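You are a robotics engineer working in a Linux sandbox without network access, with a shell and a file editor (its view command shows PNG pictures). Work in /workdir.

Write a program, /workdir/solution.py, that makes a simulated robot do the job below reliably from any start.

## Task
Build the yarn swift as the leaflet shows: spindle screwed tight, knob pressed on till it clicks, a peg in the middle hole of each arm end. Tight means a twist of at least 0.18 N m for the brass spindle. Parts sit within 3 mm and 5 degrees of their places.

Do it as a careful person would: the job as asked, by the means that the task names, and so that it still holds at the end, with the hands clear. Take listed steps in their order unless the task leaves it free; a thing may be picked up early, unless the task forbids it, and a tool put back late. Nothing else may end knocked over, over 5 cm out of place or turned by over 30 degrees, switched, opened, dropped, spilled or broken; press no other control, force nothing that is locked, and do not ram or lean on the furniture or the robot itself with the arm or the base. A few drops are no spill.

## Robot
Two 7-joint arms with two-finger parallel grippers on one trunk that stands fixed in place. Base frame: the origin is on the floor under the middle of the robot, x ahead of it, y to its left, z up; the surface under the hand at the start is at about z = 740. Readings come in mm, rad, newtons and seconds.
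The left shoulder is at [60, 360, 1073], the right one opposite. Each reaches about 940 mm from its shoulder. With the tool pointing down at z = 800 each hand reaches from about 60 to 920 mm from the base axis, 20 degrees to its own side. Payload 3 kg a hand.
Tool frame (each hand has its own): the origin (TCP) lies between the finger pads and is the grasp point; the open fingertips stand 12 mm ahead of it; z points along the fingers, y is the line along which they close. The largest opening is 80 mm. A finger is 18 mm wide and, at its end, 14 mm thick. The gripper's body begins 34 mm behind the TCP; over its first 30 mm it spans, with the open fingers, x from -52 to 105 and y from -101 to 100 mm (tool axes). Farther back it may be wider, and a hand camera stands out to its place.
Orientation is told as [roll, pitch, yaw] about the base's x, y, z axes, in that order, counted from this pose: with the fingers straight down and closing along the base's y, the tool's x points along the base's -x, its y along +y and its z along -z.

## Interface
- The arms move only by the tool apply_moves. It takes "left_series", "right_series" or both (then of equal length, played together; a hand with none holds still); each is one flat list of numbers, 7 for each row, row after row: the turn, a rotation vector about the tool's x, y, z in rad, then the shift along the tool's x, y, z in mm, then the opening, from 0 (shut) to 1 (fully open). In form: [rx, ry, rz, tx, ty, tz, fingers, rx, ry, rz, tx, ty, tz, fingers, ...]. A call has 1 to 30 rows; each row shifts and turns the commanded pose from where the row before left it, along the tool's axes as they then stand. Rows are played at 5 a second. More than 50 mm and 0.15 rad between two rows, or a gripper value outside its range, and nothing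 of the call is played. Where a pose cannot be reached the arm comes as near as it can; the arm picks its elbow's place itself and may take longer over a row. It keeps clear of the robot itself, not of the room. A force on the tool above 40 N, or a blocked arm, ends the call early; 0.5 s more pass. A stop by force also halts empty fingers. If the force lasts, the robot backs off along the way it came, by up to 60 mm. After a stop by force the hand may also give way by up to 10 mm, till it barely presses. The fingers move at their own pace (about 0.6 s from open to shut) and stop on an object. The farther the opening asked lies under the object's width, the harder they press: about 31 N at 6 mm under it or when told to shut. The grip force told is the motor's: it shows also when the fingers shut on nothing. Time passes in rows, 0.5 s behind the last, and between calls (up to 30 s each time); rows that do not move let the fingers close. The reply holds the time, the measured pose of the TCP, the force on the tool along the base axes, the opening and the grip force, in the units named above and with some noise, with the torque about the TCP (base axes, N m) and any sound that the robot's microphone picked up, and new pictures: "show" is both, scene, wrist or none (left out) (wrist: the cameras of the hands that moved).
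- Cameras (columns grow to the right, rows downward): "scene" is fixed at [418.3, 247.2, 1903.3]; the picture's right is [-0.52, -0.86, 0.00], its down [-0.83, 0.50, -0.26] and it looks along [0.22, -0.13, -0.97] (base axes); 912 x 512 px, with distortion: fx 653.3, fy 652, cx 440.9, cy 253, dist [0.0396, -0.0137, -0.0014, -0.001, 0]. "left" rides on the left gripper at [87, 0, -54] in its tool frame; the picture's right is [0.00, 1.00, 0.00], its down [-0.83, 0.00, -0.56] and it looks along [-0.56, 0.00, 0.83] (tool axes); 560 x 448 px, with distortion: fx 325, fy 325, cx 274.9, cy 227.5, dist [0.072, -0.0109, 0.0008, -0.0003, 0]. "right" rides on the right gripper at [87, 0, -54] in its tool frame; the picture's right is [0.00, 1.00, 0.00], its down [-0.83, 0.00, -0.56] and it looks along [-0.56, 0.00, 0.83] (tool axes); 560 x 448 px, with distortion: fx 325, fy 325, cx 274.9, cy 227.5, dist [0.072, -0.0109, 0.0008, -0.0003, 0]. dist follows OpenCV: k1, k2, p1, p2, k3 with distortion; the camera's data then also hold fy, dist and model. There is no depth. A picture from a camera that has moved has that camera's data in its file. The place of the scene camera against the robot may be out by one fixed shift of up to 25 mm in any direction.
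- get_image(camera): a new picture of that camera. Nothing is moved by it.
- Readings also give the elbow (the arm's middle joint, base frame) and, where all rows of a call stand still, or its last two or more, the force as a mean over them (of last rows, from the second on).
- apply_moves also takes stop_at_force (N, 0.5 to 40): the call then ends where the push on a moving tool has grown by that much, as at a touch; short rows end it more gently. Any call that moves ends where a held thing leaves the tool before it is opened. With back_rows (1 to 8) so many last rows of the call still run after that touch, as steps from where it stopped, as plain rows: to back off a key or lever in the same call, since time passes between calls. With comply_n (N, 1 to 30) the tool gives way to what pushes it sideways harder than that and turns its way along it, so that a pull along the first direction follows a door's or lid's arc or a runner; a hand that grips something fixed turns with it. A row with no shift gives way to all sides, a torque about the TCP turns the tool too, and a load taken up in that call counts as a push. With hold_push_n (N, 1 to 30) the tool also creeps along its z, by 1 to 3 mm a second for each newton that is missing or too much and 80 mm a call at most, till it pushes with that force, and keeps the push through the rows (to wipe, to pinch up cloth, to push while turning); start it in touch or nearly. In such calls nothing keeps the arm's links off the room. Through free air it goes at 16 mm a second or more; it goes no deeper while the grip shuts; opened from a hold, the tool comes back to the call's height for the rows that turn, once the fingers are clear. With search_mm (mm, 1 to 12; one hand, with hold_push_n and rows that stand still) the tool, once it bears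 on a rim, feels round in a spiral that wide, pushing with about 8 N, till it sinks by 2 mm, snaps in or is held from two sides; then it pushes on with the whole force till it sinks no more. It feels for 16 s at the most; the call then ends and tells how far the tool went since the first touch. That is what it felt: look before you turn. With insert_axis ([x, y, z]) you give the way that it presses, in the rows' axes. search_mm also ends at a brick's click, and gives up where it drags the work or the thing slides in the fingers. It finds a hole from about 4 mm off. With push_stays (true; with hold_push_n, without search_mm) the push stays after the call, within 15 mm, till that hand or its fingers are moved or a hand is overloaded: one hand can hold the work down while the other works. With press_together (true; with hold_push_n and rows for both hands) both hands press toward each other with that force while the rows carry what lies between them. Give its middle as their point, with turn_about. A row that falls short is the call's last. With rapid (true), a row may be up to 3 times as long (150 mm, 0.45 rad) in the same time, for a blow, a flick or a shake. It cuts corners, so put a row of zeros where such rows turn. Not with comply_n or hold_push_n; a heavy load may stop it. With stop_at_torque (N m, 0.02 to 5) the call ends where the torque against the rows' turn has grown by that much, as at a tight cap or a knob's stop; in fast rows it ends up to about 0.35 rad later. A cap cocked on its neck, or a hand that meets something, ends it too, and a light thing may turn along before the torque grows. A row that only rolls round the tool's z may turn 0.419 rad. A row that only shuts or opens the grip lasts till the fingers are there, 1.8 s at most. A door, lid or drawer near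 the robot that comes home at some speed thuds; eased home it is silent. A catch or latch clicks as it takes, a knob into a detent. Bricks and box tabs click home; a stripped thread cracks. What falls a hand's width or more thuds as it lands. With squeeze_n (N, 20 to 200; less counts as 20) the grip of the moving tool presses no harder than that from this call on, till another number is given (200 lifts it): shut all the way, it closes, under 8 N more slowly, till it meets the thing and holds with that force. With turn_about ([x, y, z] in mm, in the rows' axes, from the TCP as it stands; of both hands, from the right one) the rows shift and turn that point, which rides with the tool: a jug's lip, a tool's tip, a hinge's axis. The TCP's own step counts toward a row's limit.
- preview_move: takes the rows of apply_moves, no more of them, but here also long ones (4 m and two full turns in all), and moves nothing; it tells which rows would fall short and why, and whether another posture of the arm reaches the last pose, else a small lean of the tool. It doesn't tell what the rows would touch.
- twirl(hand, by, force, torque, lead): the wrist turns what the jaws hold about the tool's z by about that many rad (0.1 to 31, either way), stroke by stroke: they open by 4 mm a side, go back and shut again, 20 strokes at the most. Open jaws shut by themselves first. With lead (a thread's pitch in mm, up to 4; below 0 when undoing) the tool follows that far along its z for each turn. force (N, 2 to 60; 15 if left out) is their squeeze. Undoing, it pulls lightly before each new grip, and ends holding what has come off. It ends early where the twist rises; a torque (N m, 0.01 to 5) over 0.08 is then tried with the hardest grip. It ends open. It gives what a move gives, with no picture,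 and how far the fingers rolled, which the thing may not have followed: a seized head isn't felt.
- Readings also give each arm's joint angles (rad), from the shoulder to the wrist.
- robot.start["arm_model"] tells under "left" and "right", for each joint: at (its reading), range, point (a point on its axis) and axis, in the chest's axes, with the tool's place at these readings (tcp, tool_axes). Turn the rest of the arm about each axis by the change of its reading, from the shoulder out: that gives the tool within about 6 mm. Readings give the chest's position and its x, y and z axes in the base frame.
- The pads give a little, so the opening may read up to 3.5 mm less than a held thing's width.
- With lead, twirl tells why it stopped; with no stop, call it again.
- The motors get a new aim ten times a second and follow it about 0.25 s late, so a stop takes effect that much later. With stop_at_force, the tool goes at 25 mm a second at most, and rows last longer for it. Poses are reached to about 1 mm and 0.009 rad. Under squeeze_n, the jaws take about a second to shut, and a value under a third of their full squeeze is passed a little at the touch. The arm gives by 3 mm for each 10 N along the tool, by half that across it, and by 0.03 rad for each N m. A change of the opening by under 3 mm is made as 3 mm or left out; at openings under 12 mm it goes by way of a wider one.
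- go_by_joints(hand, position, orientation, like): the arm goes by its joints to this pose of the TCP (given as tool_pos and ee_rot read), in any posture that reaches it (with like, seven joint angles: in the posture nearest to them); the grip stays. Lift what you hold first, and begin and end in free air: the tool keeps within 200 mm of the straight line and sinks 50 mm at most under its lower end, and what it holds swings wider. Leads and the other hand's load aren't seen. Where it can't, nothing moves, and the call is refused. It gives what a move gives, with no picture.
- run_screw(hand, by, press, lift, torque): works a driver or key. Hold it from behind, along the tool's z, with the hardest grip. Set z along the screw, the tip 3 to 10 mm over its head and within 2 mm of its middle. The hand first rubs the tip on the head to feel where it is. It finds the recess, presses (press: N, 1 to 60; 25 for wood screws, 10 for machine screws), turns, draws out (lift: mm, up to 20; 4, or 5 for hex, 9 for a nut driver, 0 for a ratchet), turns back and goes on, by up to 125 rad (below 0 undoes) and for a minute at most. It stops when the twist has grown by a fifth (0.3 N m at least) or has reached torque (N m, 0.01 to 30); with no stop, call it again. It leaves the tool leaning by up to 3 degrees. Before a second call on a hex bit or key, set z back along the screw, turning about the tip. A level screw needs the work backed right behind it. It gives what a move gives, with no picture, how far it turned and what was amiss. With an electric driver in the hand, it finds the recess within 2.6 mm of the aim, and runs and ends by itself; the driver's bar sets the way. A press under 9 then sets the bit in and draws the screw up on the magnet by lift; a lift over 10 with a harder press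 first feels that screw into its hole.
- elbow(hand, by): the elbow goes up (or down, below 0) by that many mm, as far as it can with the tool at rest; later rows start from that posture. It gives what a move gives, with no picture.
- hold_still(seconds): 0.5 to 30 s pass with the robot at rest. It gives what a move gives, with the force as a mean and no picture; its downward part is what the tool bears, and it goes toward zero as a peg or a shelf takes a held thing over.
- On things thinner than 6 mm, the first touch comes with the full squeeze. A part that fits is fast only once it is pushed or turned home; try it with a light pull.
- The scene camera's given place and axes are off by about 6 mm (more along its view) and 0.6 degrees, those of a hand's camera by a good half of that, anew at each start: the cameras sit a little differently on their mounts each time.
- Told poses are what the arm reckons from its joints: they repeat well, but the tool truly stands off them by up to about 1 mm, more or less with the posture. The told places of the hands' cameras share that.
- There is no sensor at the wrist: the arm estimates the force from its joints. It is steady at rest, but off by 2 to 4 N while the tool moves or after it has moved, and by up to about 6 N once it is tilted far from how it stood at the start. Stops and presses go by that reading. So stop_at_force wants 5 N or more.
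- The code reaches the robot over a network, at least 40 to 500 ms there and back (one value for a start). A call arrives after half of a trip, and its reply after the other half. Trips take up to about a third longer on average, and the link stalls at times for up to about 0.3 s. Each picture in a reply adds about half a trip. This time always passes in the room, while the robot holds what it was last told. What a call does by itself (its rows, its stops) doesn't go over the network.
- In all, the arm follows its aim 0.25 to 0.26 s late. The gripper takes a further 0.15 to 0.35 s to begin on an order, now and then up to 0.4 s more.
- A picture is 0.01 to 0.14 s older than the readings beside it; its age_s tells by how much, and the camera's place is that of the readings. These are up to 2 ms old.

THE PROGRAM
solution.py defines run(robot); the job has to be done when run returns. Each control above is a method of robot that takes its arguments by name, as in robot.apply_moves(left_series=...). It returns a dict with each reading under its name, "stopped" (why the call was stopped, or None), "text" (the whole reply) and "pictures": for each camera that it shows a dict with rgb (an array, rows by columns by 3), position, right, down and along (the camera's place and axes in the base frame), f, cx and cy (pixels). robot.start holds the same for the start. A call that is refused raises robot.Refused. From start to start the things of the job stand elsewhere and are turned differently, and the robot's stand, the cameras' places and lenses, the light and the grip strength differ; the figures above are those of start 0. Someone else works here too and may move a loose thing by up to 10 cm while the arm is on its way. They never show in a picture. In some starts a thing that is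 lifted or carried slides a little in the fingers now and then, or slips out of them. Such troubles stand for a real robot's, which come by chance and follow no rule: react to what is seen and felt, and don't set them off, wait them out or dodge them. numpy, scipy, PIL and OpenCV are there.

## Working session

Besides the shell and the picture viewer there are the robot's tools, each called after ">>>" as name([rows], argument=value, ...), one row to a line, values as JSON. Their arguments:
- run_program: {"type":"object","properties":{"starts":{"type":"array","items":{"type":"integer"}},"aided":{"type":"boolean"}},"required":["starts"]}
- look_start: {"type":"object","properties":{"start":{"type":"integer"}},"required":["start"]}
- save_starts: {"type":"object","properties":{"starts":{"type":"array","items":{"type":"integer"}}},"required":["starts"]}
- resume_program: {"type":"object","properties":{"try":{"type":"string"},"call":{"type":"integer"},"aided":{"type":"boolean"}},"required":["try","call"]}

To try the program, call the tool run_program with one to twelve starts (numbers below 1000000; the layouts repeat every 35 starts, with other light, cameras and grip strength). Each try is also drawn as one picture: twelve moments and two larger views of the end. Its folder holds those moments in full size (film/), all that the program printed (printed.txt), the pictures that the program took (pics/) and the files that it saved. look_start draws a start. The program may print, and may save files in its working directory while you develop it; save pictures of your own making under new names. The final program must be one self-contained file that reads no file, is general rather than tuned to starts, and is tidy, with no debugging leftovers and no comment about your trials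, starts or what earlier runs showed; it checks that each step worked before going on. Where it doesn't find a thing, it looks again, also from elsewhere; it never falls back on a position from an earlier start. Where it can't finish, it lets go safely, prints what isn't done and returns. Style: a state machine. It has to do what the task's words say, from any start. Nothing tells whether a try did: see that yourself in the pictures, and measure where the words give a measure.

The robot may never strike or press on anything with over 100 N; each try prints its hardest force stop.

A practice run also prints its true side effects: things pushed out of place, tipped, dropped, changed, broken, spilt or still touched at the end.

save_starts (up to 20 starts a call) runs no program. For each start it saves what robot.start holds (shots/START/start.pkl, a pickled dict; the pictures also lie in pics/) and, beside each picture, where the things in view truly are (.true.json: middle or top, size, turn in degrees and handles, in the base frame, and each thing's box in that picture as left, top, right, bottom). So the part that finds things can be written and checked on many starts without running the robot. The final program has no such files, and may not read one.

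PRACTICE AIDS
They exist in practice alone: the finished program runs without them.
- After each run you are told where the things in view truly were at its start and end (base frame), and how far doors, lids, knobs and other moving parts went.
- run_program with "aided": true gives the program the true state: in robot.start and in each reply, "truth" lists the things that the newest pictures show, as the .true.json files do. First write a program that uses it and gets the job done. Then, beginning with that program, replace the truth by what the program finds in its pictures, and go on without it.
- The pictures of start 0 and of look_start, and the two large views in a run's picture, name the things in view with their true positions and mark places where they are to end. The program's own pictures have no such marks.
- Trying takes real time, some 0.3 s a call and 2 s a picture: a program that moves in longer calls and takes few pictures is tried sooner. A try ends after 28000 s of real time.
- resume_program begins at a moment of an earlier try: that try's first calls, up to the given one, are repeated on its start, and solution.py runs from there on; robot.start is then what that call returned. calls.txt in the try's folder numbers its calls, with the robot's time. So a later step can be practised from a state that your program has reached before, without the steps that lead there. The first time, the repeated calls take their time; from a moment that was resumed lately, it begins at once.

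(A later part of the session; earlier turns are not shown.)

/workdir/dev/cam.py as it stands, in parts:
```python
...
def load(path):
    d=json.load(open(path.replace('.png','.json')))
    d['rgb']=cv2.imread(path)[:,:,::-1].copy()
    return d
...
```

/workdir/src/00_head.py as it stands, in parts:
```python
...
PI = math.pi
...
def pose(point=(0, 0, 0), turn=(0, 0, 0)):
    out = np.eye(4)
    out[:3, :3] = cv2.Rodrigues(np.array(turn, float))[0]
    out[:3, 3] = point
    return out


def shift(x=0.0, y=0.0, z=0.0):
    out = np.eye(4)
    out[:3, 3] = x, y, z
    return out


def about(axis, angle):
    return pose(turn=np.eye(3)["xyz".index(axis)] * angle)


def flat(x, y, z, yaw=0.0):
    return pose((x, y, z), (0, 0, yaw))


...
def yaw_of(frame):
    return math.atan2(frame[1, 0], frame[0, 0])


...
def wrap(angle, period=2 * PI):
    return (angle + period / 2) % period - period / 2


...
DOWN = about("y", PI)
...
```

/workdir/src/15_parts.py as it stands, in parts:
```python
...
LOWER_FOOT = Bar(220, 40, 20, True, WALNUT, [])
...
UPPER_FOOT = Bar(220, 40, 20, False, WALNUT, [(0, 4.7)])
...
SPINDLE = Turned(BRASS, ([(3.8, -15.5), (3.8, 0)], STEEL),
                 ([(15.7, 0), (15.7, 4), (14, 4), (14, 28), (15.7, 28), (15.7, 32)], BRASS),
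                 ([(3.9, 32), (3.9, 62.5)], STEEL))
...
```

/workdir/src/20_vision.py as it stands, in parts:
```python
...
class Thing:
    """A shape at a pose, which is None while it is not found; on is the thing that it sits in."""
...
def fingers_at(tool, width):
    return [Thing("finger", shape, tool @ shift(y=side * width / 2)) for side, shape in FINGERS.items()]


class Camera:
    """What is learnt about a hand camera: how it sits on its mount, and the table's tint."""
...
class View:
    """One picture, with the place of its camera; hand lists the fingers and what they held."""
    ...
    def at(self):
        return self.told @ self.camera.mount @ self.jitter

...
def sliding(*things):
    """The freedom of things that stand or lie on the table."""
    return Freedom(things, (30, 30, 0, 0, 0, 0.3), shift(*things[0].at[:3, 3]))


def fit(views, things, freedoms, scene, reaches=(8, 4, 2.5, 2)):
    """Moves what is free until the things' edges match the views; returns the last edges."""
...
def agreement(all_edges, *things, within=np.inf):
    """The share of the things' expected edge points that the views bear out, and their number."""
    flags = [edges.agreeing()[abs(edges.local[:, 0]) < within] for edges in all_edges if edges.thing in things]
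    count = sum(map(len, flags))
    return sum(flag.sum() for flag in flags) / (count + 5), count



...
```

```bash
cd /workdir && ls runs | tail -5 && ls runs/016_start4 | head -30 && grep -n -i -B3 -A3 "40 N\|above 40\|!!" runs/016_start4/log.txt | cut -c1-260 | head -90
```

```text
014_start5
015_start4
015_start5
016_start4
016_start5
calls.txt
film
film.png
l040.jpg
l042.jpg
l055.jpg
l072.jpg
l074.jpg
l077.jpg
l100.jpg
l102.jpg
l105.jpg
l228.jpg
l230.jpg
l233.jpg
l247.jpg
l249.jpg
l252.jpg
l271.jpg
l273.jpg
l276.jpg
l286.jpg
l288.jpg
l290.jpg
l293.jpg
l315.jpg
l317.jpg
l320.jpg
l337.jpg
l339.jpg
99-   load upper foot 0.67 d(tool) [-0.39  0.72  0.05] [ 0.01 -0.04 -0.11]
100-== on_place upper foot
101-#56 mv10 l  t132 [729.7 138.6 818.1] F [-0.5 -0.9 -0.3] M [-0.03 -0.1  -0.02] w 0.0 stopped in row 4 (left hand): the held thing left the tool; the commanded pose is now the measured one 
102:!! the upper foot slipped out of the fingers
103-== on_recover upper foot
104-#57 mv1 l  t133 [729.8 138.8 818.2] F [-0.1 -0.2 -0.6] M [-0.05  0.1  -0.02] w 10.0  
105-#58 mv6 l {'stop_at_force': 15} t135 [729.8 138.8 848.2] F [-0.5 -0.2 -0.6] M [-0.08 -0.02 -0.15] w 10.0  
--
166-   err [-0.59 -0.25 -0.12] [-0.23  0.31 -0.13]
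167-#88 pic 26 right
168-   track spindle False 0.00/105 sup 0.0 vague 0.15 d [0. 0. 0.] [0. 0. 0.]
169:!! the spindle is not where it was
170-== on_recover spindle
171-#89 mv10 r  t200 [ 776.7 -226.   957.7] F [0.4 1.9 1.1] M [-0.19  0.22 -0.25] w 80.0  
172-   err [-0.1  -0.16  0.43] [ 0.23 -0.28  0.23]
--
282-#161 pic 45 left
283-#162 mv4 l {'hold_push_n': 20} t331 [591.3  11.6 792. ] F [-1.8 -1.8 19.7] M [0.23 0.43 0.24] w 30.8  
284-#163 pic 46 left
285:#164 mv4 l {'hold_push_n': 20} t333 [590.7  10.4 791.9] F [0.1 0.8 2.1] M [-0.03  0.15 -0.13] w 30.8 stopped in row 3 (left hand): the force on the tool passed its limit at 40 N (the readings are from after the stop); the commanded pose is now the measured
286-#165 pic 47 left
287:#166 mv4 l {'hold_push_n': 20} t335 [591.1   8.8 791.8] F [-0.4 -0.7 18.9] M [0.24 0.24 0.19] w 30.8  stops so far: 1, the hardest at 40 N
288-#167 pic 48 left
289:#168 mv4 l {'hold_push_n': 20} t337 [590.3   8.3 791.8] F [-4.2  0.4 21.2] M [0.09 0.18 0.17] w 30.0  stops so far: 1, the hardest at 40 N
290-#169 pic 49 left
291:#170 mv4 l {'hold_push_n': 20} t339 [591.5   9.7 791.9] F [-5.7  3.7 22.4] M [ 0.19 -0.14  0.  ] w 27.6  stops so far: 1, the hardest at 40 N
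292-#171 pic 50 left
293:#172 mv4 l {'hold_push_n': 20} t341 [591.7  11.3 791.8] F [-4.1  5.  20.5] M [-0.07 -0.14  0.05] w 23.6  stops so far: 1, the hardest at 40 N
294-#173 pic 51 left
295:#174 mv4 l {'hold_push_n': 20} t342 [592.9  11.8 791.9] F [-1.2  0.6  1.6] M [-0.21  0.02 -0.01] w 0.0 stopped in row 3 (left hand): the force on the tool passed its limit at 40 N (the readings are from after the stop); the commanded pose is now the measur
296-#175 pic 52 left
297-24.3:-0.08 24.6:-0.02 24.9:0.01 25.2:0.11 25.5:0.02 25.8:0.16 26.1:0.41 26.4:0.14 26.7:0.32 27.0:0.24 27.1:-0.13 27.4:0.19 27.7:0.17 28.0:0.00 28.3:0.05 28.4:-0.01 791.9
298:#176 mv1 l  t344 [593.   11.7 798.4] F [-1.3  0.6 -0.4] M [-0.18  0.08  0.  ] w 0.0  stops so far: 2, the hardest at 40 N
299:#177 mv1 l  t345 [593.   11.7 798.2] F [-1.1  0.5 -0.3] M [-0.17  0.08  0.  ] w 41.8  stops so far: 2, the hardest at 40 N
300:#178 mv12 l  t349 [592.7  11.2 799.3] F [0.2 0.4 0.1] M [-0.08  0.18 -0.2 ] w 41.8  stops so far: 2, the hardest at 40 N
301:#179 mv4 l  t350 [589.8  14.5 794.2] F [-0.5 -0.3  0.6] M [-0.14  0.12  0.05] w 41.8  stops so far: 2, the hardest at 40 N
302-   err [-0.06  0.4  -0.49] [ 0.07 -0.15  0.02]
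303:#180 mv1 l  t352 [589.8  14.4 794.3] F [-0.5 -0.2  0.6] M [-0.13  0.12  0.04] w 0.0  stops so far: 2, the hardest at 40 N
304:#181 mv4 l {'hold_push_n': 20} t354 [589.9  14.8 775. ] F [ 0.6 -1.3  2.1] M [-0.06  0.13  0.07] w 0.0  stops so far: 2, the hardest at 40 N
305-#182 pic 53 left
306:#183 mv4 l {'hold_push_n': 20} t356 [589.4  11.3 772. ] F [-5.7 -0.7 20.2] M [-0.11  0.38  0.04] w 0.0  stops so far: 2, the hardest at 40 N
307-#184 pic 54 left
308:#185 mv4 l {'hold_push_n': 20} t358 [589.    9.2 772. ] F [-6.2 -4.8 18.6] M [-0.01  0.31  0.15] w 0.0  stops so far: 2, the hardest at 40 N
309-#186 pic 55 left
310:#187 mv4 l {'hold_push_n': 20} t360 [592.   13.2 772. ] F [-2.   0.  20.9] M [0.02 0.03 0.24] w 0.0  stops so far: 2, the hardest at 40 N
311-#188 pic 56 left
312:#189 mv4 l {'hold_push_n': 20} t362 [592.9  12.5 772.1] F [-0.1  0.1 18.8] M [-0.1  -0.13  0.37] w 0.0  stops so far: 2, the hardest at 40 N
313-#190 pic 57 left
314:#191 mv4 l {'hold_push_n': 20} t364 [593.5  12.7 772. ] F [-0.6  0.1 21.3] M [-0.18 -0.05  0.28] w 0.0  stops so far: 2, the hardest at 40 N
315-#192 pic 58 left
316:#193 mv4 l {'hold_push_n': 20} t366 [593.7  12.5 772. ] F [ 2.7  0.4 20.7] M [-0.23  0.1   0.14] w 0.0  stops so far: 2, the hardest at 40 N
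317-#194 pic 59 left
318:#195 mv4 l {'hold_push_n': 20} t368 [592.9  12.  772.3] F [ 1.2 -2.  20. ] M [-0.13  0.26  0.29] w 0.0  stops so far: 2, the hardest at 40 N
319-#196 pic 60 left
320:#197 mv4 l {'hold_push_n': 20} t370 [592.7  11.7 772.3] F [ 0.1 -2.1 22.4] M [-0.26  0.06  0.26] w 0.0  stops so far: 2, the hardest at 40 N
321-#198 pic 61 left
322:#199 mv4 l {'hold_push_n': 20} t372 [593.3  12.3 772.3] F [ 3.3 -1.5 17.6] M [-0.21  0.18  0.26] w 0.0  stops so far: 2, the hardest at 40 N
323-#200 pic 62 left
324:#201 mv4 l {'hold_push_n': 20} t374 [594.4  12.3 771.9] F [ 4.1 -3.1 19.1] M [-0.06  0.18  0.28] w 0.0  stops so far: 2, the hardest at 40 N
325-#202 pic 63 left
326:#203 mv4 l {'hold_push_n': 20} t376 [593.1  11.8 772.1] F [ 3.1 -2.7 20.4] M [0.17 0.56 0.32] w 0.0  stops so far: 2, the hardest at 40 N
327-#204 pic 64 left
328:#205 mv4 l {'hold_push_n': 20} t378 [592.1  11.1 772.2] F [ 2.8 -4.  19.2] M [-0.1   0.33  0.12] w 0.0  stops so far: 2, the hardest at 40 N
329-#206 pic 65 left
330:#207 mv4 l {'hold_push_n': 20} t380 [591.6  11.6 772.1] F [ 2.  -2.3 18.6] M [-0.03  0.45  0.18] w 0.0  stops so far: 2, the hardest at 40 N
331-#208 pic 66 left
332:#209 mv4 l {'hold_push_n': 20} t382 [591.1  11.  772. ] F [-1.7 -1.5 20.4] M [0.04 0.37 0.29] w 0.0  stops so far: 2, the hardest at 40 N
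333-#210 pic 67 left
334:#211 mv4 l {'hold_push_n': 20} t384 [591.2  11.9 772.1] F [ 0.2 -1.5 19.5] M [0.16 0.35 0.32] w 0.0  stops so far: 2, the hardest at 40 N
335-#212 pic 68 left
336-28.7:0.07 29.0:0.04 29.3:0.15 29.6:0.24 29.9:0.37 30.2:0.28 30.5:0.14 30.8:0.29 31.1:0.26 31.4:0.26 31.7:0.28 32.0:0.32 32.3:0.12 32.6:0.18 32.9:0.29 33.2:0.32 772.1
337:#213 mv1 l  t385 [590.9  12.9 772.1] F [ 2.4 -3.1  6.4] M [0.13 0.03 0.02] w 0.0  stops so far: 2, the hardest at 40 N
338:#214 mv1 l  t387 [590.9  13.1 772.1] F [ 1.1 -0.3  1.1] M [-0.06  0.06 -0.09] w 41.6  stops so far: 2, the hardest at 40 N
339:#215 mv12 l  t390 [590.6  14.4 772.1] F [ 0.9 -0.9  6.2] M [-0.1   0.25  0.1 ] w 41.6  stops so far: 2, the hardest at 40 N
340:#216 mv2 l  t391 [588.7  14.8 791.2] F [ 1.2 -0.6 -0.2] M [-0.09  0.22 -0.11] w 41.8  stops so far: 2, the hardest at 40 N
341-   err [-1.16  0.7  -3.49] [-0.11  0.04 -0.78]
342:#217 mv1 l  t392 [588.8  14.8 791.4] F [ 1.1 -0.5 -0.2] M [-0.1   0.21 -0.09] w 51.8  stops so far: 2, the hardest at 40 N
343:#218 mv6 l {'stop_at_force': 15} t394 [589.   14.2 821.6] F [ 1.1  1.2 -1.3] M [-0.28  0.2  -0.01] w 51.8  stops so far: 2, the hardest at 40 N
344:#219 mv2 l  t396 [588.6  15.3 860.8] F [ 0.5 -0.9 -1.2] M [ 0.01  0.06 -0.17] w 79.8  stops so far: 2, the hardest at 40 N
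345-   err [-0.1  0.5 -0.4] [-0.04 -0.11  0.  ]
346-#220 pic 69 left
347-   track upper foot True 0.93/100 sup 0.94 vague 0.15 d [-1.53 -8.21  0.  ] [ 0.    0.   -0.02]
--
350-== on_choose spindle
351-== on_pick lower arm
352-   plan lower arm l(-30,14|w32 l0 g10 c1) > l(-30,14|w32 l0 g10 c1)
353:#221 mv15 l  t401 [784.9 312.3 823.9] F [0.  0.1 0. ] M [-0.15 -0.02 -0.03] w 79.8  stops so far: 2, the hardest at 40 N
354-   err [ 0.32 -0.33  0.17] [-0.1   0.13  0.03]
355-#222 pic 70 left
356-   track lower arm True 0.97/270 sup 0.97 vague 0.07 d [0.18 0.92 0.  ] [ 0.    0.   -0.02]
```

View /workdir/start0/pics/000_scene.png

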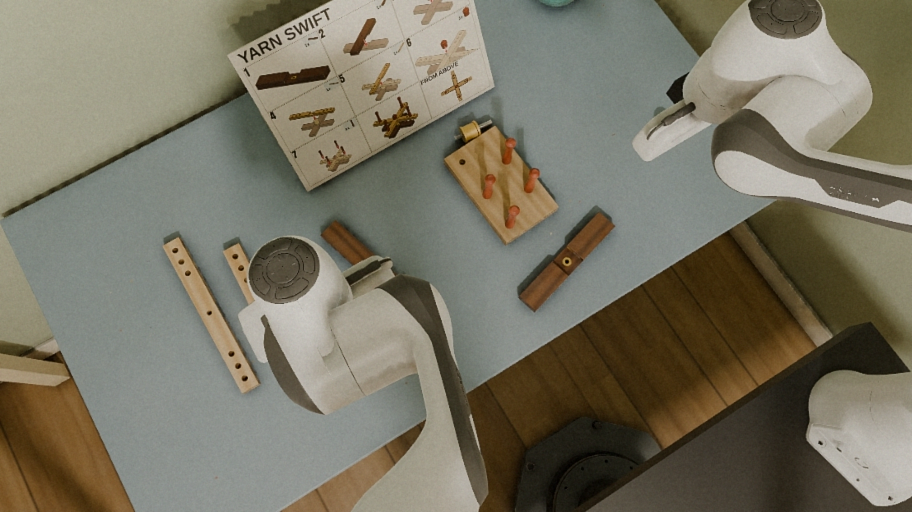

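```bash
cd /workdir && grep -n "^#1[34][0-9] \|^#15[0-3] " runs/016_start4/log.txt | cut -c1-150 | tail -14; sed -n '148,152p' runs/016_start4/calls.txt | cut -c1-150; echo; grep -n "hold_push\|^#.* mv1 \|mv12" runs/016_start5/log.txt | sed -n '22,52p' | cut -c1-130; cat shots/0/pics/000_scene.true.json 2>/dev/null | python -c "
import json,sys
d=json.load(sys.stdin); print([x for x in (d if isinstance(d,list) else d.get('things',d)) if 'spindle' in str(x)])" ; ls shots/0 shots/0/pics | head -20
```

```text
257:#140 mv2 l  t309 [590.1  14.5 795.9] F [ 0.  -0.5  0.5] M [-0.06  0.11 -0.13] w 41.6  
259:#141 pic 35 left
261:#142 pic 36 left
264:#143 mv1 l  t312 [590.1  14.3 795.9] F [ 0.  -0.7  0.3] M [-0.12  0.02 -0.08] w 30.8  
265:#144 mv4 l {'hold_push_n': 20} t313 [590.4  14.2 795.6] F [-4.   3.4 18.1] M [ 0.    0.17 -0.08] w 30.8  
266:#145 pic 37 left
267:#146 mv4 l {'hold_push_n': 20} t315 [590.6  14.1 795.3] F [-5.7  3.  20. ] M [ 0.1   0.08 -0.02] w 30.8  
268:#147 pic 38 left
269:#148 mv4 l {'hold_push_n': 20} t317 [591.2  13.6 795. ] F [-6.1  5.  20.3] M [-0.2   0.05  0.01] w 30.8  
270:#149 pic 39 left
271:#150 mv4 l {'hold_push_n': 20} t319 [591.3  13.4 794.9] F [-3.9  4.1 19.1] M [-0.17  0.09  0.11] w 30.8  
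272:#151 pic 40 left
273:#152 mv4 l {'hold_push_n': 20} t321 [591.4  13.3 794.7] F [-4.2  2.1 19.8] M [-0.25 -0.1   0.02] w 30.8  
274:#153 pic 41 left
148 317.1 s apply_moves
149 317.3 s get_image
150 319.1 s apply_moves
151 319.3 s get_image
152 321.1 s apply_moves

190:#105 mv1 l  t218 [514.6  85.7 799.8] F [0.  0.3 0.1] M [-0.04 -0.17 -0.02] w 30.6  
191:#106 mv12 l  t221 [514.5  86.  799.1] F [-1.6  1.  -0.1] M [-0.08 -0.04 -0.08] w 30.6  
192:#107 mv1 l  t223 [514.5  85.9 799.1] F [-0.9  0.8  0. ] M [-0.05 -0.02 -0.11] w 41.6  
193:#108 mv12 l  t226 [514.2  86.7 798.8] F [-1.  -0.4 -0.1] M [-0.06  0.   -0.03] w 41.6  
196:#110 mv1 l  t228 [514.   85.1 798.9] F [-1.5  0.5 -1. ] M [-0.05  0.01 -0.06] w 30.8  
197:#111 mv12 l  t231 [513.8  85.1 797.9] F [-2.2  0.9  3.4] M [-0.21 -0.03 -0.1 ] w 30.8  
198:#112 mv1 l  t233 [513.9  85.4 797.6] F [-0.9  0.1 -0.1] M [ 0.03 -0.09 -0.1 ] w 41.9  
199:#113 mv12 l  t236 [513.6  85.4 797.6] F [ 1.4  0.2 -1.1] M [-0.02  0.18 -0.1 ] w 41.9  
202:#115 mv1 l  t238 [514.9  85.5 797.7] F [-1.2 -0.2 -1.2] M [-0.03 -0.03  0.01] w 30.6  
203:#116 mv12 l  t241 [515.   86.3 796.8] F [-1.1  0.5  0.3] M [-0.01  0.08 -0.1 ] w 30.6  
204:#117 mv1 l  t242 [515.   86.3 796.8] F [-0.4 -0.3  0.3] M [-0.01  0.12 -0.08] w 41.6  
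205:#118 mv12 l  t245 [515.3  86.5 796.5] F [ 0.5 -0.4 -0.4] M [ 0.09  0.09 -0.09] w 41.6  
213:#122 mv1 l  t249 [514.2  85.4 796.7] F [ 0.1 -0.2  0.9] M [0.11 0.04 0.01] w 30.6  
214:#123 mv4 l {'hold_push_n': 20} t250 [514.   85.5 796.6] F [-7.8  4.1 21.3] M [0.12 0.03 0.01] w 30.6  
216:#125 mv4 l {'hold_push_n': 20} t252 [513.9  85.6 796.5] F [-7.1  3.4 19. ] M [ 0.2  -0.1   0.06] w 30.6  
218:#127 mv4 l {'hold_push_n': 20} t254 [514.1  85.4 796.2] F [-7.   3.7 19.1] M [0.09 0.02 0.14] w 30.6  
220:#129 mv4 l {'hold_push_n': 20} t255 [514.1  85.5 796. ] F [-5.9  4.2 21. ] M [ 0.15  0.02 -0.12] w 30.6  
222:#131 mv4 l {'hold_push_n': 20} t257 [514.3  85.7 795.8] F [-3.7  4.5 18.9] M [-0.07  0.03  0.  ] w 30.6  
224:#133 mv4 l {'hold_push_n': 20} t259 [514.4  85.9 795.5] F [-3.9  3.7 20.2] M [0.02 0.09 0.11] w 30.6  
226:#135 mv4 l {'hold_push_n': 20} t261 [515.4  85.6 794.3] F [-2.5  4.6 18.8] M [0.02 0.14 0.09] w 30.6  
228:#137 mv4 l {'hold_push_n': 20} t262 [515.9  84.2 792.4] F [-0.5  0.  18.1] M [-0.11  0.12  0.34] w 30.6  
230:#139 mv4 l {'hold_push_n': 20} t264 [515.7  83.1 792.4] F [ 1.2 -1.1 20.9] M [-0.03  0.29  0.39] w 30.6  
232:#141 mv4 l {'hold_push_n': 20} t266 [514.8  83.1 792.4] F [-0.9 -1.5 20.3] M [-0.04  0.12  0.4 ] w 30.6  
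234:#143 mv4 l {'hold_push_n': 20} t267 [513.6  82.  792.5] F [-6.4 -1.9 21.3] M [0.18 0.03 0.31] w 30.6  
236:#145 mv4 l {'hold_push_n': 20} t269 [515.5  83.9 792.5] F [-1.8 -0.2 19.7] M [ 0.27 -0.09  0.42] w 30.6  
238:#147 mv4 l {'hold_push_n': 20} t271 [514.3  84.  792.3] F [-4.4 -0.1 19. ] M [ 0.   -0.22  0.52] w 30.6  
240:#149 mv4 l {'hold_push_n': 20} t273 [516.3  84.3 792.3] F [-0.4  3.  20.6] M [-0.15 -0.25  0.35] w 30.6  
242:#151 mv4 l {'hold_push_n': 20} t274 [515.8  84.5 792.2] F [-1.   1.9 19.1] M [-0.08 -0.2   0.45] w 30.6  
244:#153 mv4 l {'hold_push_n': 20} t276 [516.1  84.7 792.3] F [ 2.9  2.8 19. ] M [-0.17 -0.05  0.46] w 30.6  
247:#155 mv1 l  t277 [514.3  84.9 792.4] F [0.6 0.5 3.1] M [-0.32  0.   -0.03] w 30.6  
248:#156 mv1 l  t278 [513.6  85.7 791.4] F [ 0.3 -0.3 -0.4] M [0.06 0.04 0.02] w 41.4  
shots/0:
pics
start.pkl

shots/0/pics:
000_left.json
000_left.png
000_right.json
000_right.png
000_scene.json
000_scene.pngTraceback (most recent call last):
  File "<string>", line 3, in <module>
    d=json.load(sys.stdin); print([x for x in (d if isinstance(d,list) else d.get('things',d)) if 'spindle' in str(x)])
    return loads(fp.read(),
        cls=cls, object_hook=object_hook,
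        parse_float=parse_float, parse_int=parse_int,
        parse_constant=parse_constant, object_pairs_hook=object_pairs_hook, **kw)
    return _default_decoder.decode(s)
           ~~~~~~~~~~~~~~~~~~~~~~~^^^
    obj, end = self.raw_decode(s, idx=_w(s, 0).end())
               ~~~~~~~~~~~~~~~^^^^^^^^^^^^^^^^^^^^^^^
    raise JSONDecodeError("Expecting value", s, err.value) from None
json.decoder.JSONDecodeError: Expecting value: line 1 column 1 (char 0)
```

```bash
cd /workdir && cat > solution.py <<'EOF'
import numpy as np
def run(robot):
    def mv(rows,**k):
        return robot.apply_moves(left_series=[float(x) for r in rows for x in r],**k)
    def tr():
        r=robot.get_image(camera='left'); return r['truth']
    t=tr()
    print([x for x in t if 'spindle' in str(x) or 'foot' in str(x)])
    r=mv([[0,0,0,0,0,0,0]])
    out=[]
    for k in range(14):
        r=mv([[0,0,0.1,0,0,0,0]]*2+[[0]*7]*3,hold_push_n=10)
        t=tr(); sp=[x for x in t if 'spindle' in x['name']]; ft=[x for x in t if 'foot' in x['name']]
        print('%.2f M%.2f z%.1f w%.1f'%(r['left_ee_rot'][2],r['left_moment'][2],r['left_tool_pos'][2],r['left_gripper_width']),[x.get('turn') for x in sp+ft],r['stopped'] or '')
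EOF
```

```text
(no output)
```

>>> resume_program(try="016_start4", call=142, aided=true)

```text
start 4: the program ran to its end; ended at 342 s after 30 calls; force stops 0; side effects: sw spindle is still touched; picture: runs/017_start4/film.png
truly, at the start (base frame, mm): 
truly, at the end (base frame, mm): 
[]
1.00 M-0.05 z795.7 w30.8 [] 
0.80 M0.08 z795.6 w30.8 [] 
0.60 M-0.16 z795.6 w30.8 [] 
0.40 M-0.02 z795.7 w30.8 [] 
0.20 M0.04 z795.7 w30.8 [] 
-0.00 M0.06 z795.7 w30.8 [] 
-0.20 M0.01 z795.7 w30.8 [] 
-0.40 M0.13 z795.6 w30.8 [] 
-0.60 M0.07 z795.5 w30.8 [] 
-0.79 M0.27 z794.9 w30.8 [] 
-1.00 M0.28 z793.9 w30.8 [] 
-1.20 M-0.02 z793.2 w30.8 [] 
-1.40 M0.05 z792.1 w30.8 [] 
-1.59 M0.07 z792.1 w30.8 []
```

```bash
cd /workdir && cat > solution.py <<'EOF'
import numpy as np
def run(robot):
    for c in ('scene','right','left'):
        t=robot.get_image(camera=c)['truth']
        print(c,[x['name'] if 'spindle' not in str(x) else x for x in t])
EOF
```

```text
(no output)
```

>>> resume_program(try="016_start4", call=142, aided=true)

```text
start 4: the program ran to its end; ended at 311 s after 3 calls; force stops 0; side effects: none; picture: runs/018_start4/film.png
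truly, at the start (base frame, mm): 
truly, at the end (base frame, mm): 
scene []
right []
left []
```

```bash
cd /workdir && ls shots/0/pics runs/016_start4/pics | head -20; cat shots/4/pics/*scene.true.json | head -c 1500; ls runs
```

```text
runs/016_start4/pics:
000_left.json
000_left.png
000_right.json
000_right.png
000_scene.json
000_scene.png
007_left.json
007_left.png
010_left.json
010_left.png
012_left.json
012_left.png
015_left.json
015_left.png
017_left.json
017_left.png
021_right.json
021_right.png
024_right.json
001_start0
004_start0
005_start0
006_start0
007_start0
007_start1
007_start10
007_start11
007_start2
007_start3
007_start4
007_start5
007_start6
007_start7
007_start8
007_start9
008_start12
008_start13
008_start14
008_start15
008_start16
008_start17
008_start18
008_start19
008_start20
008_start21
008_start22
008_start23
009_start24
009_start25
009_start26
009_start27
009_start28
009_start29
009_start30
009_start31
009_start32
009_start33
009_start34
010_start37
011_start4
011_start5
012_start4
012_start5
013_start4
013_start5
014_start4
014_start5
015_start4
015_start5
016_start4
016_start5
017_start4
018_start4cat: 'shots/4/pics/*scene.true.json': No such file or directory
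```

```bash
cd /workdir && ls shots/4 shots/4/pics; ls shots | head -40 | tr '\n' ' '; f=$(find . -name "*.true.json" | head -1); echo $f; head -c 1200 $f; find . -name "*.true.json" | wc -l
```

```text
shots/4:
pics
start.pkl

shots/4/pics:
000_left.json
000_left.png
000_right.json
000_right.png
000_scene.json
000_scene.png
0 1 10 11 12 13 14 15 16 17 18 19 2 20 21 22 23 24 25 26 27 28 29 3 30 31 32 33 34 4 5 6 7 8 9 
0
```

>>> run_program(starts=[4], aided=true)

```text
start 4: the program ran to its end; ended at 1 s after 3 calls; force stops 0; side effects: none; picture: runs/019_start4/film.png
truly, at the start (base frame, mm): 
truly, at the end (base frame, mm): 
scene []
right []
left []
```

```bash
cd /workdir && cat > dev/e3.py <<'EOF'

def run(robot):
    cam=Camera(); cam.table_tint=None
    def mv(rows,**k):
        return robot.apply_moves(left_series=[float(x) for r in rows for x in r],**k)
    lf=Thing('l',LOWER_FOOT); uf=Thing('u',UPPER_FOOT); sp=Thing('s',SPINDLE)
    def base(guesses):
        r=robot.get_image(camera='left')
        tool=pose(r['left_tool_pos'],Rotation.from_euler('xyz',r['left_ee_rot']).as_rotvec())@DOWN
        v=View(r['pictures']['left'],cam,fingers_at(tool,r['left_gripper_width'])); best=(-1,)
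        for y in guesses:
            lf.at=flat(*tool[:2,3],740,y); uf.at=lf.at@about('z',PI/2); sp.at=lf.at@shift(z=20)
            E=fit([v],[lf,uf],[sliding(lf,uf)],[lf,uf,sp],(14,8,4,2)); a=agreement(E,lf,uf)[0]
            if a>best[0]: best=(a,yaw_of(lf.at),lf.at[:2,3]-tool[:2,3])
        return best
    b=base(np.arange(0,PI,0.1)); y0=y=b[1]
    r=mv([[0,0,0,0,0,0,0]]); a0=r['left_ee_rot'][2]
    r=mv([[0,0,0.4,0,0,0,0]]*3)
    for k in range(NSTEP):
        r=mv([[0,0,STEP,0,0,0,0]]*2+[[0]*7]*STILL,hold_push_n=PUSH)
        b=base([y,y-0.1,y-0.2]); y=b[1]
        print('%.2f M%.2f z%.1f w%.1f'%(wrap(a0-r['left_ee_rot'][2]),r['left_moment'][2],r['left_tool_pos'][2],r['left_gripper_width']),'base %.2f (%.2f)'%(y0-y,b[0]),b[2].round(1),r['stopped'] or '')
NSTEP=18; STEP=0.05; STILL=0; PUSH=10
EOF
./mk e3
```

```text
(no output)
```

>>> resume_program(try="016_start4", call=142)

```text
start 4: the program crashed; ended at 310 s after 1 calls; force stops 0; side effects: none; picture: runs/020_start4/film.png
truly, at the start (base frame, mm): 
truly, at the end (base frame, mm): 
Traceback (most recent call last):
  File "solution.py", line 1651, in run
    b=base(np.arange(0,PI,0.1)); y0=y=b[1]
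  File "solution.py", line 1644, in base
    tool=pose(r['left_tool_pos'],Rotation.from_euler('xyz',r['left_ee_rot']).as_rotvec())@DOWN
              ~^^^^^^^^^^^^^^^^^
KeyError: 'left_tool_pos'
```

```bash
cd /workdir && sed -i "s/r=robot.get_image(camera='left')/r=mv([[0,0,0,0,0,0,OP[0]]],show='wrist') if LAST[0] is None else LAST[0]/; s/^def run(robot):/LAST=[None]; OP=[0.525]\ndef run(robot):/; s/hold_push_n=PUSH)/hold_push_n=PUSH,show='wrist'); LAST[0]=r/" dev/e3.py && ./mk e3
```

```text
(no output)
```

>>> resume_program(try="016_start4", call=142)

```text
start 4: the program ran to its end; ended at 341 s after 21 calls; force stops 0; side effects: sw spindle is still touched; picture: runs/021_start4/film.png
truly, at the start (base frame, mm): 
truly, at the end (base frame, mm): 
1.29 M0.00 z795.7 w30.8 base 0.04 (0.47) [-4.2  4.8] 
1.39 M0.00 z795.7 w30.8 base 0.03 (0.28) [-8.4  4.4] 
1.49 M0.02 z795.7 w30.8 base 0.04 (0.47) [-2.8  2.4] 
1.60 M-0.01 z795.5 w30.8 base 0.04 (0.49) [-2.7  2.6] 
1.70 M0.16 z795.4 w30.8 base 0.04 (0.49) [-2.1  3.1] 
1.79 M0.01 z795.4 w30.8 base 0.04 (0.47) [-2.   3.1] 
1.89 M0.27 z795.1 w30.8 base 0.07 (0.31) [1.4 6.4] 
1.99 M0.38 z794.8 w30.8 base 0.08 (0.21) [-3.2  5. ] 
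2.08 M0.36 z794.2 w30.8 base 0.04 (0.37) [1.4 9.4] 
2.19 M0.25 z793.3 w30.8 base 0.04 (0.33) [-3.8  3.6] 
2.29 M0.29 z792.8 w30.8 base 0.04 (0.36) [-10.7   6.3] 
2.38 M0.24 z792.3 w30.8 base 0.04 (0.40) [-0.1  8.8] 
2.48 M0.25 z792.0 w30.8 base 0.06 (0.44) [-3.1  8.9] 
2.58 M0.22 z792.0 w30.8 base 0.11 (0.42) [-2.3  8.6] 
2.68 M0.34 z792.0 w30.8 base 0.20 (0.41) [-1.5  8.9] 
2.78 M0.33 z792.0 w30.8 base 0.29 (0.42) [-0.5  9. ] 
2.89 M0.14 z792.0 w30.8 base 0.39 (0.42) [0.3 8.8] 
2.99 M0.19 z791.8 w30.8 base 0.48 (0.35) [0.3 4.2]
```

```bash
cd /workdir && for r in 015_start4 016_start4 016_start5; do echo $r; awk '/== on_place knob/{f=1} /== on_(pick|recover)/{f=0} f' runs/$r/log.txt | grep -v "err\|pic" | sed 's/stops so far.*//; s/the commanded pose is now the measured one//' | cut -c1-330 | tail -n +6; done
```

```text
015_start4
#204 mv2 r  t461 [595.6  13.8 844.4] F [-1.8 -1.   1.4] M [ 0.01 -0.29 -0.18] w 27.0  
   load knob 0.62 d(tool) [-0.53  0.49  0.23] [-0.03 -0.01 -0.04]
#206 mv2 r  t463 [595.4  12.9 844.6] F [-1.5 -1.3  1.3] M [-0.03 -0.33 -0.31] w 27.0  
#207 mv2 r  t464 [596.   11.7 844.6] F [0.  0.9 0.2] M [-0.44 -0.04 -0.16] w 27.0  
#208 mv2 r  t465 [595.4  13.  845.7] F [ 0.  -1.4 -0.4] M [ 0.05 -0.17 -0.17] w 27.0  
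#209 mv2 r  t466 [595.3  12.8 844.4] F [-0.1 -0.9 -1.3] M [ 0.05  0.01 -0.1 ] w 27.0  
#210 mv11 r {'stop_at_force': 8} t468 [595.4  12.9 843.1] F [-2.1  0.4  0.3] M [-0.36 -0.27 -0.06] w 27.0 stopped in row 4 (right hand): FORCE; the commanded pose now lies on the row's line, as far along as the tool got 
#211 mv3 r {'hold_push_n': 10, 'search_mm': 3, 'insert_axis': [-0.022997972220302063, -0.004998656730502056, 0.999723014991975]} t474 [595.2  11.8 836.3] F [-3.3 -0.2  1.9] M [-0.35 -0.52 -0.23] w 27.0 stopped in row 3 (right hand): it sank and bears again, or is held from two sides;  the right tool went since the first touch: [
#212 mv7 r {'stop_at_force': 8} t475 [595.2  11.9 836.2] F [-2.6  0.4  0.9] M [-0.39 -0.41 -0.3 ] w 27.0 stopped in row 4 (right hand): FORCE; the commanded pose now lies on the row's line, as far along as the tool got 
knob in 3 [-0.5 -0.5  8.5]
#213 mv15 r {'hold_push_n': 28} t479 [597.3  13.6 824.2] F [-2.4 -2.3 27.2] M [-0.24  0.15 -0.14] w 27.2  heard: snap
#214 mv1 r  t481 [597.2  13.5 824.5] F [ 0.  -0.3  1.5] M [-0.12 -0.01 -0.09] w 39.2  
#215 mv6 r {'stop_at_force': 15} t483 [595.1  12.2 839.4] F [-0.3 -1.4 -1.3] M [ 0.07  0.06 -0.17] w 39.2  
#216 mv3 r  t485 [597.7  13.1 894.1] F [-1.   0.  -0.2] M [ 0.04 -0.12 -0.19] w 80.0  
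   track knob False 0.42/60 sup 0.35 vague 0.13 d [0. 0. 0.] [ 0.  0. -0.]
!! the knob is not where it was put
016_start4
#275 mv2 r  t516 [648.5  15.  843.8] F [-0.2 -1.   1.3] M [ 0.    0.19 -0.26] w 26.8  
   load knob 0.12 d(tool) [2.48 0.12 0.22] [-0.11  2.66 -0.23]
#277 mv2 r  t518 [649.3  16.  843.8] F [-2.1 -3.3  0.8] M [-0.14  0.05 -0.28] w 26.6  
#278 mv2 r  t519 [649.3  16.  843.8] F [-2.1 -3.3  0.9] M [-0.14  0.05 -0.28] w 26.6  
#279 mv2 r  t520 [650.5  17.1 844. ] F [-3.1 -2.2  1.7] M [ 0.   -0.16 -0.22] w 26.8  
#280 mv11 r {'stop_at_force': 8} t521 [650.4  17.1 844.1] F [ 1.4 -0.7 -0.3] M [-0.01  0.2  -0.1 ] w 26.8 stopped in row 4 (right hand): FORCE; the commanded pose now lies on the row's line, as far along as the tool got 
#281 mv3 r {'hold_push_n': 10, 'search_mm': 3, 'insert_axis': [0.045983779049605114, -0.0029968220644047087, 0.9989376913110404]} t538 [650.9  20.4 843.8] F [-1.3 -2.2  5.5] M [-0.07 -0.13 -0.44] w 26.6  the right tool went since the first touch: [0.1, 3.3, -0.2] | 
#282 mv11 r {'stop_at_force': 8} t540 [651.1  20.4 844. ] F [-2.6 -2.7  0.1] M [ 0.06 -0.32 -0.04] w 26.6 stopped in row 3 (right hand): FORCE; the commanded pose now lies on the row's line, as far along as the tool got 
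knob in 3 [ 3.2  2.8 17.4]
#283 mv3 r {'stop_at_force': 15} t542 [649.7  21.  856. ] F [-1.6 -1.2 -1.4] M [ 0.04 -0.41 -0.24] w 26.6  
!! the knob did not go in
== on_place knob
#289 mv20 r  t559 [651.6  23.  864.8] F [-0.3 -0.1  1.2] M [ 0.12 -0.17 -0.05] w 26.6  
   load knob 0.67 d(tool) [0.05 0.58 0.06] [-0.  0.  0.]
   track upper arm True 0.92/155 sup 0.89 vague 0.08 d [-0.43  0.07  0.04] [ 0.06 -0.01 -0.13]
#291 mv2 r  t561 [651.5  23.2 864.6] F [-0.4 -0.5  0.7] M [-0.07 -0.12 -0.24] w 26.6  
#292 mv2 r  t562 [651.2  23.2 853.8] F [-2.9 -0.2  1.3] M [-0.23 -0.36 -0.17] w 26.6  
   load knob 0.66 d(tool) [-0.22 -0.16 -0.35] [ 0.   -0.02 -0.  ]
#294 mv11 r {'stop_at_force': 8} t565 [652.   24.  852.3] F [-1.9 -1.1  1.5] M [-0.16 -0.41 -0.19] w 26.8 stopped in row 5 (right hand): FORCE; the commanded pose now lies on the row's line, as far along as the tool got 
#295 mv3 r {'hold_push_n': 10, 'search_mm': 3, 'insert_axis': [0.03799085532693716, 0.003997101688548206, 0.9992700926624491]} t570 [650.5  20.9 844.8] F [-0.1 -0.2  0.6] M [ 0.   -0.05 -0.33] w 26.8 stopped in row 3 (right hand): it sank and bears again, or is held from two sides;  the right tool went since the first touch: [-1
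#296 mv6 r {'stop_at_force': 8} t571 [650.5  20.9 844.8] F [-1.5 -2.3  2.5] M [ 0.07 -0.15 -0.02] w 26.8 stopped in row 4 (right hand): FORCE; the commanded pose now lies on the row's line, as far along as the tool got 
knob in 3 [-2.2 -0.6  7.8]
#297 mv15 r {'hold_push_n': 28} t575 [652.   23.4 830.3] F [-8.1 -3.7 27.7] M [-0.27 -0.14 -0.3 ] w 27.2  heard: snap | 
#298 mv1 r  t576 [652.1  23.2 830.5] F [-2.7  0.7 11.7] M [-0.12 -0.25 -0.12] w 27.2  
#299 mv1 r  t578 [651.9  23.  830.6] F [-1.2 -0.3  0.4] M [-0.02 -0.2   0.  ] w 47.2  
#300 mv6 r {'stop_at_force': 15} t580 [651.7  22.  855.9] F [ 0.8 -1.2 -0.1] M [-0.07 -0.02 -0.28] w 47.2  
#301 mv3 r  t581 [652.7  23.1 900. ] F [ 0.2  0.  -2.4] M [-0.04 -0.14 -0.17] w 80.0  
   track knob False 0.46/58 sup 0.38 vague 0.14 d [0. 0. 0.] [0. 0. 0.]
!! the knob is not where it was put
016_start5
#258 mv2 r  t436 [454.   85.3 841.7] F [ 0.9 -0.5 -0.3] M [0.03 0.17 0.07] w 27.1  
   load knob 0.72 d(tool) [-0.04  0.67 -0.24] [-0. -0.  0.]
#260 mv2 r  t437 [454.7  85.7 841.8] F [ 0.8 -0.2 -0.2] M [ 0.04 -0.04  0.06] w 27.1  
#261 mv11 r {'stop_at_force': 8} t439 [454.6  86.  839.3] F [ 1.5 -0.2  1.1] M [0.18 0.33 0.06] w 27.1 stopped in row 4 (right hand): FORCE; the commanded pose now lies on the row's line, as far along as the tool got 
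#262 mv3 r {'hold_push_n': 10, 'search_mm': 3, 'insert_axis': [0.013999542671148637, 0.004999489176737623, 0.9998895028516753]} t444 [452.1  86.  830.8] F [ 0.8 -0.9  2.1] M [ 0.05  0.37 -0.11] w 27.1 stopped in row 3 (right hand): it sank and bears again, or is held from two sides;  the right tool went since the first touch: [-
#263 mv6 r {'stop_at_force': 8} t446 [452.2  86.2 830.8] F [1.2 0.2 0.8] M [0.03 0.19 0.  ] w 27.1 stopped in row 4 (right hand): FORCE; the commanded pose now lies on the row's line, as far along as the tool got 
knob in 3 [-1.1  2.3  6.3]
#264 mv15 r {'hold_push_n': 28} t449 [452.3  87.  829.2] F [-2.9 -6.6 27.6] M [-0.04  0.13  0.02] w 27.1  heard: snap
#265 mv1 r  t450 [452.4  86.9 829.2] F [0.3 0.6 5.3] M [0.04 0.22 0.09] w 27.1  
#266 mv1 r  t452 [452.3  86.9 829.1] F [ 2.2  0.3 -0.8] M [-0.04  0.33  0.09] w 39.1  
#267 mv7 r {'stop_at_force': 15} t454 [452.3  86.5 857.4] F [ 0.7 -0.3 -1.1] M [ 0.01  0.19 -0.27] w 39.1  
#268 mv3 r  t455 [452.4  87.2 898.7] F [ 1.4 -0.5 -0.7] M [-0.01  0.   -0.02] w 79.6  
   track knob False 0.17/60 sup 0.06 vague 0.15 d [0. 0. 0.] [ 0.  0. -0.]
!! the knob is not where it was put
```

```bash
cd /workdir && ls runs/016_start4/l27*.jpg runs/016_start4/l29*.jpg runs/016_start4/o30*.jpg; python - <<'EOF'
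import cv2,numpy as np
ims=[cv2.imread('runs/016_start4/'+n) for n in ('l273.jpg','l276.jpg','l293.jpg','o302.jpg')]
out=[]
for i,im in enumerate(ims):
    print(im.shape)
    out.append(im[180:620,360:780] if i<3 else im[330:770,360:780])
cv2.imwrite('/tmp/a.png',np.hstack(out))
EOF
```

```text
runs/016_start4/l271.jpg
runs/016_start4/l273.jpg
runs/016_start4/l276.jpg
runs/016_start4/l290.jpg
runs/016_start4/l293.jpg
runs/016_start4/o302.jpg
runs/016_start4/o306.jpg
runs/016_start4/o309.jpg
(896, 1120, 3)
(896, 1120, 3)
(896, 1120, 3)
(896, 1120, 3)
```

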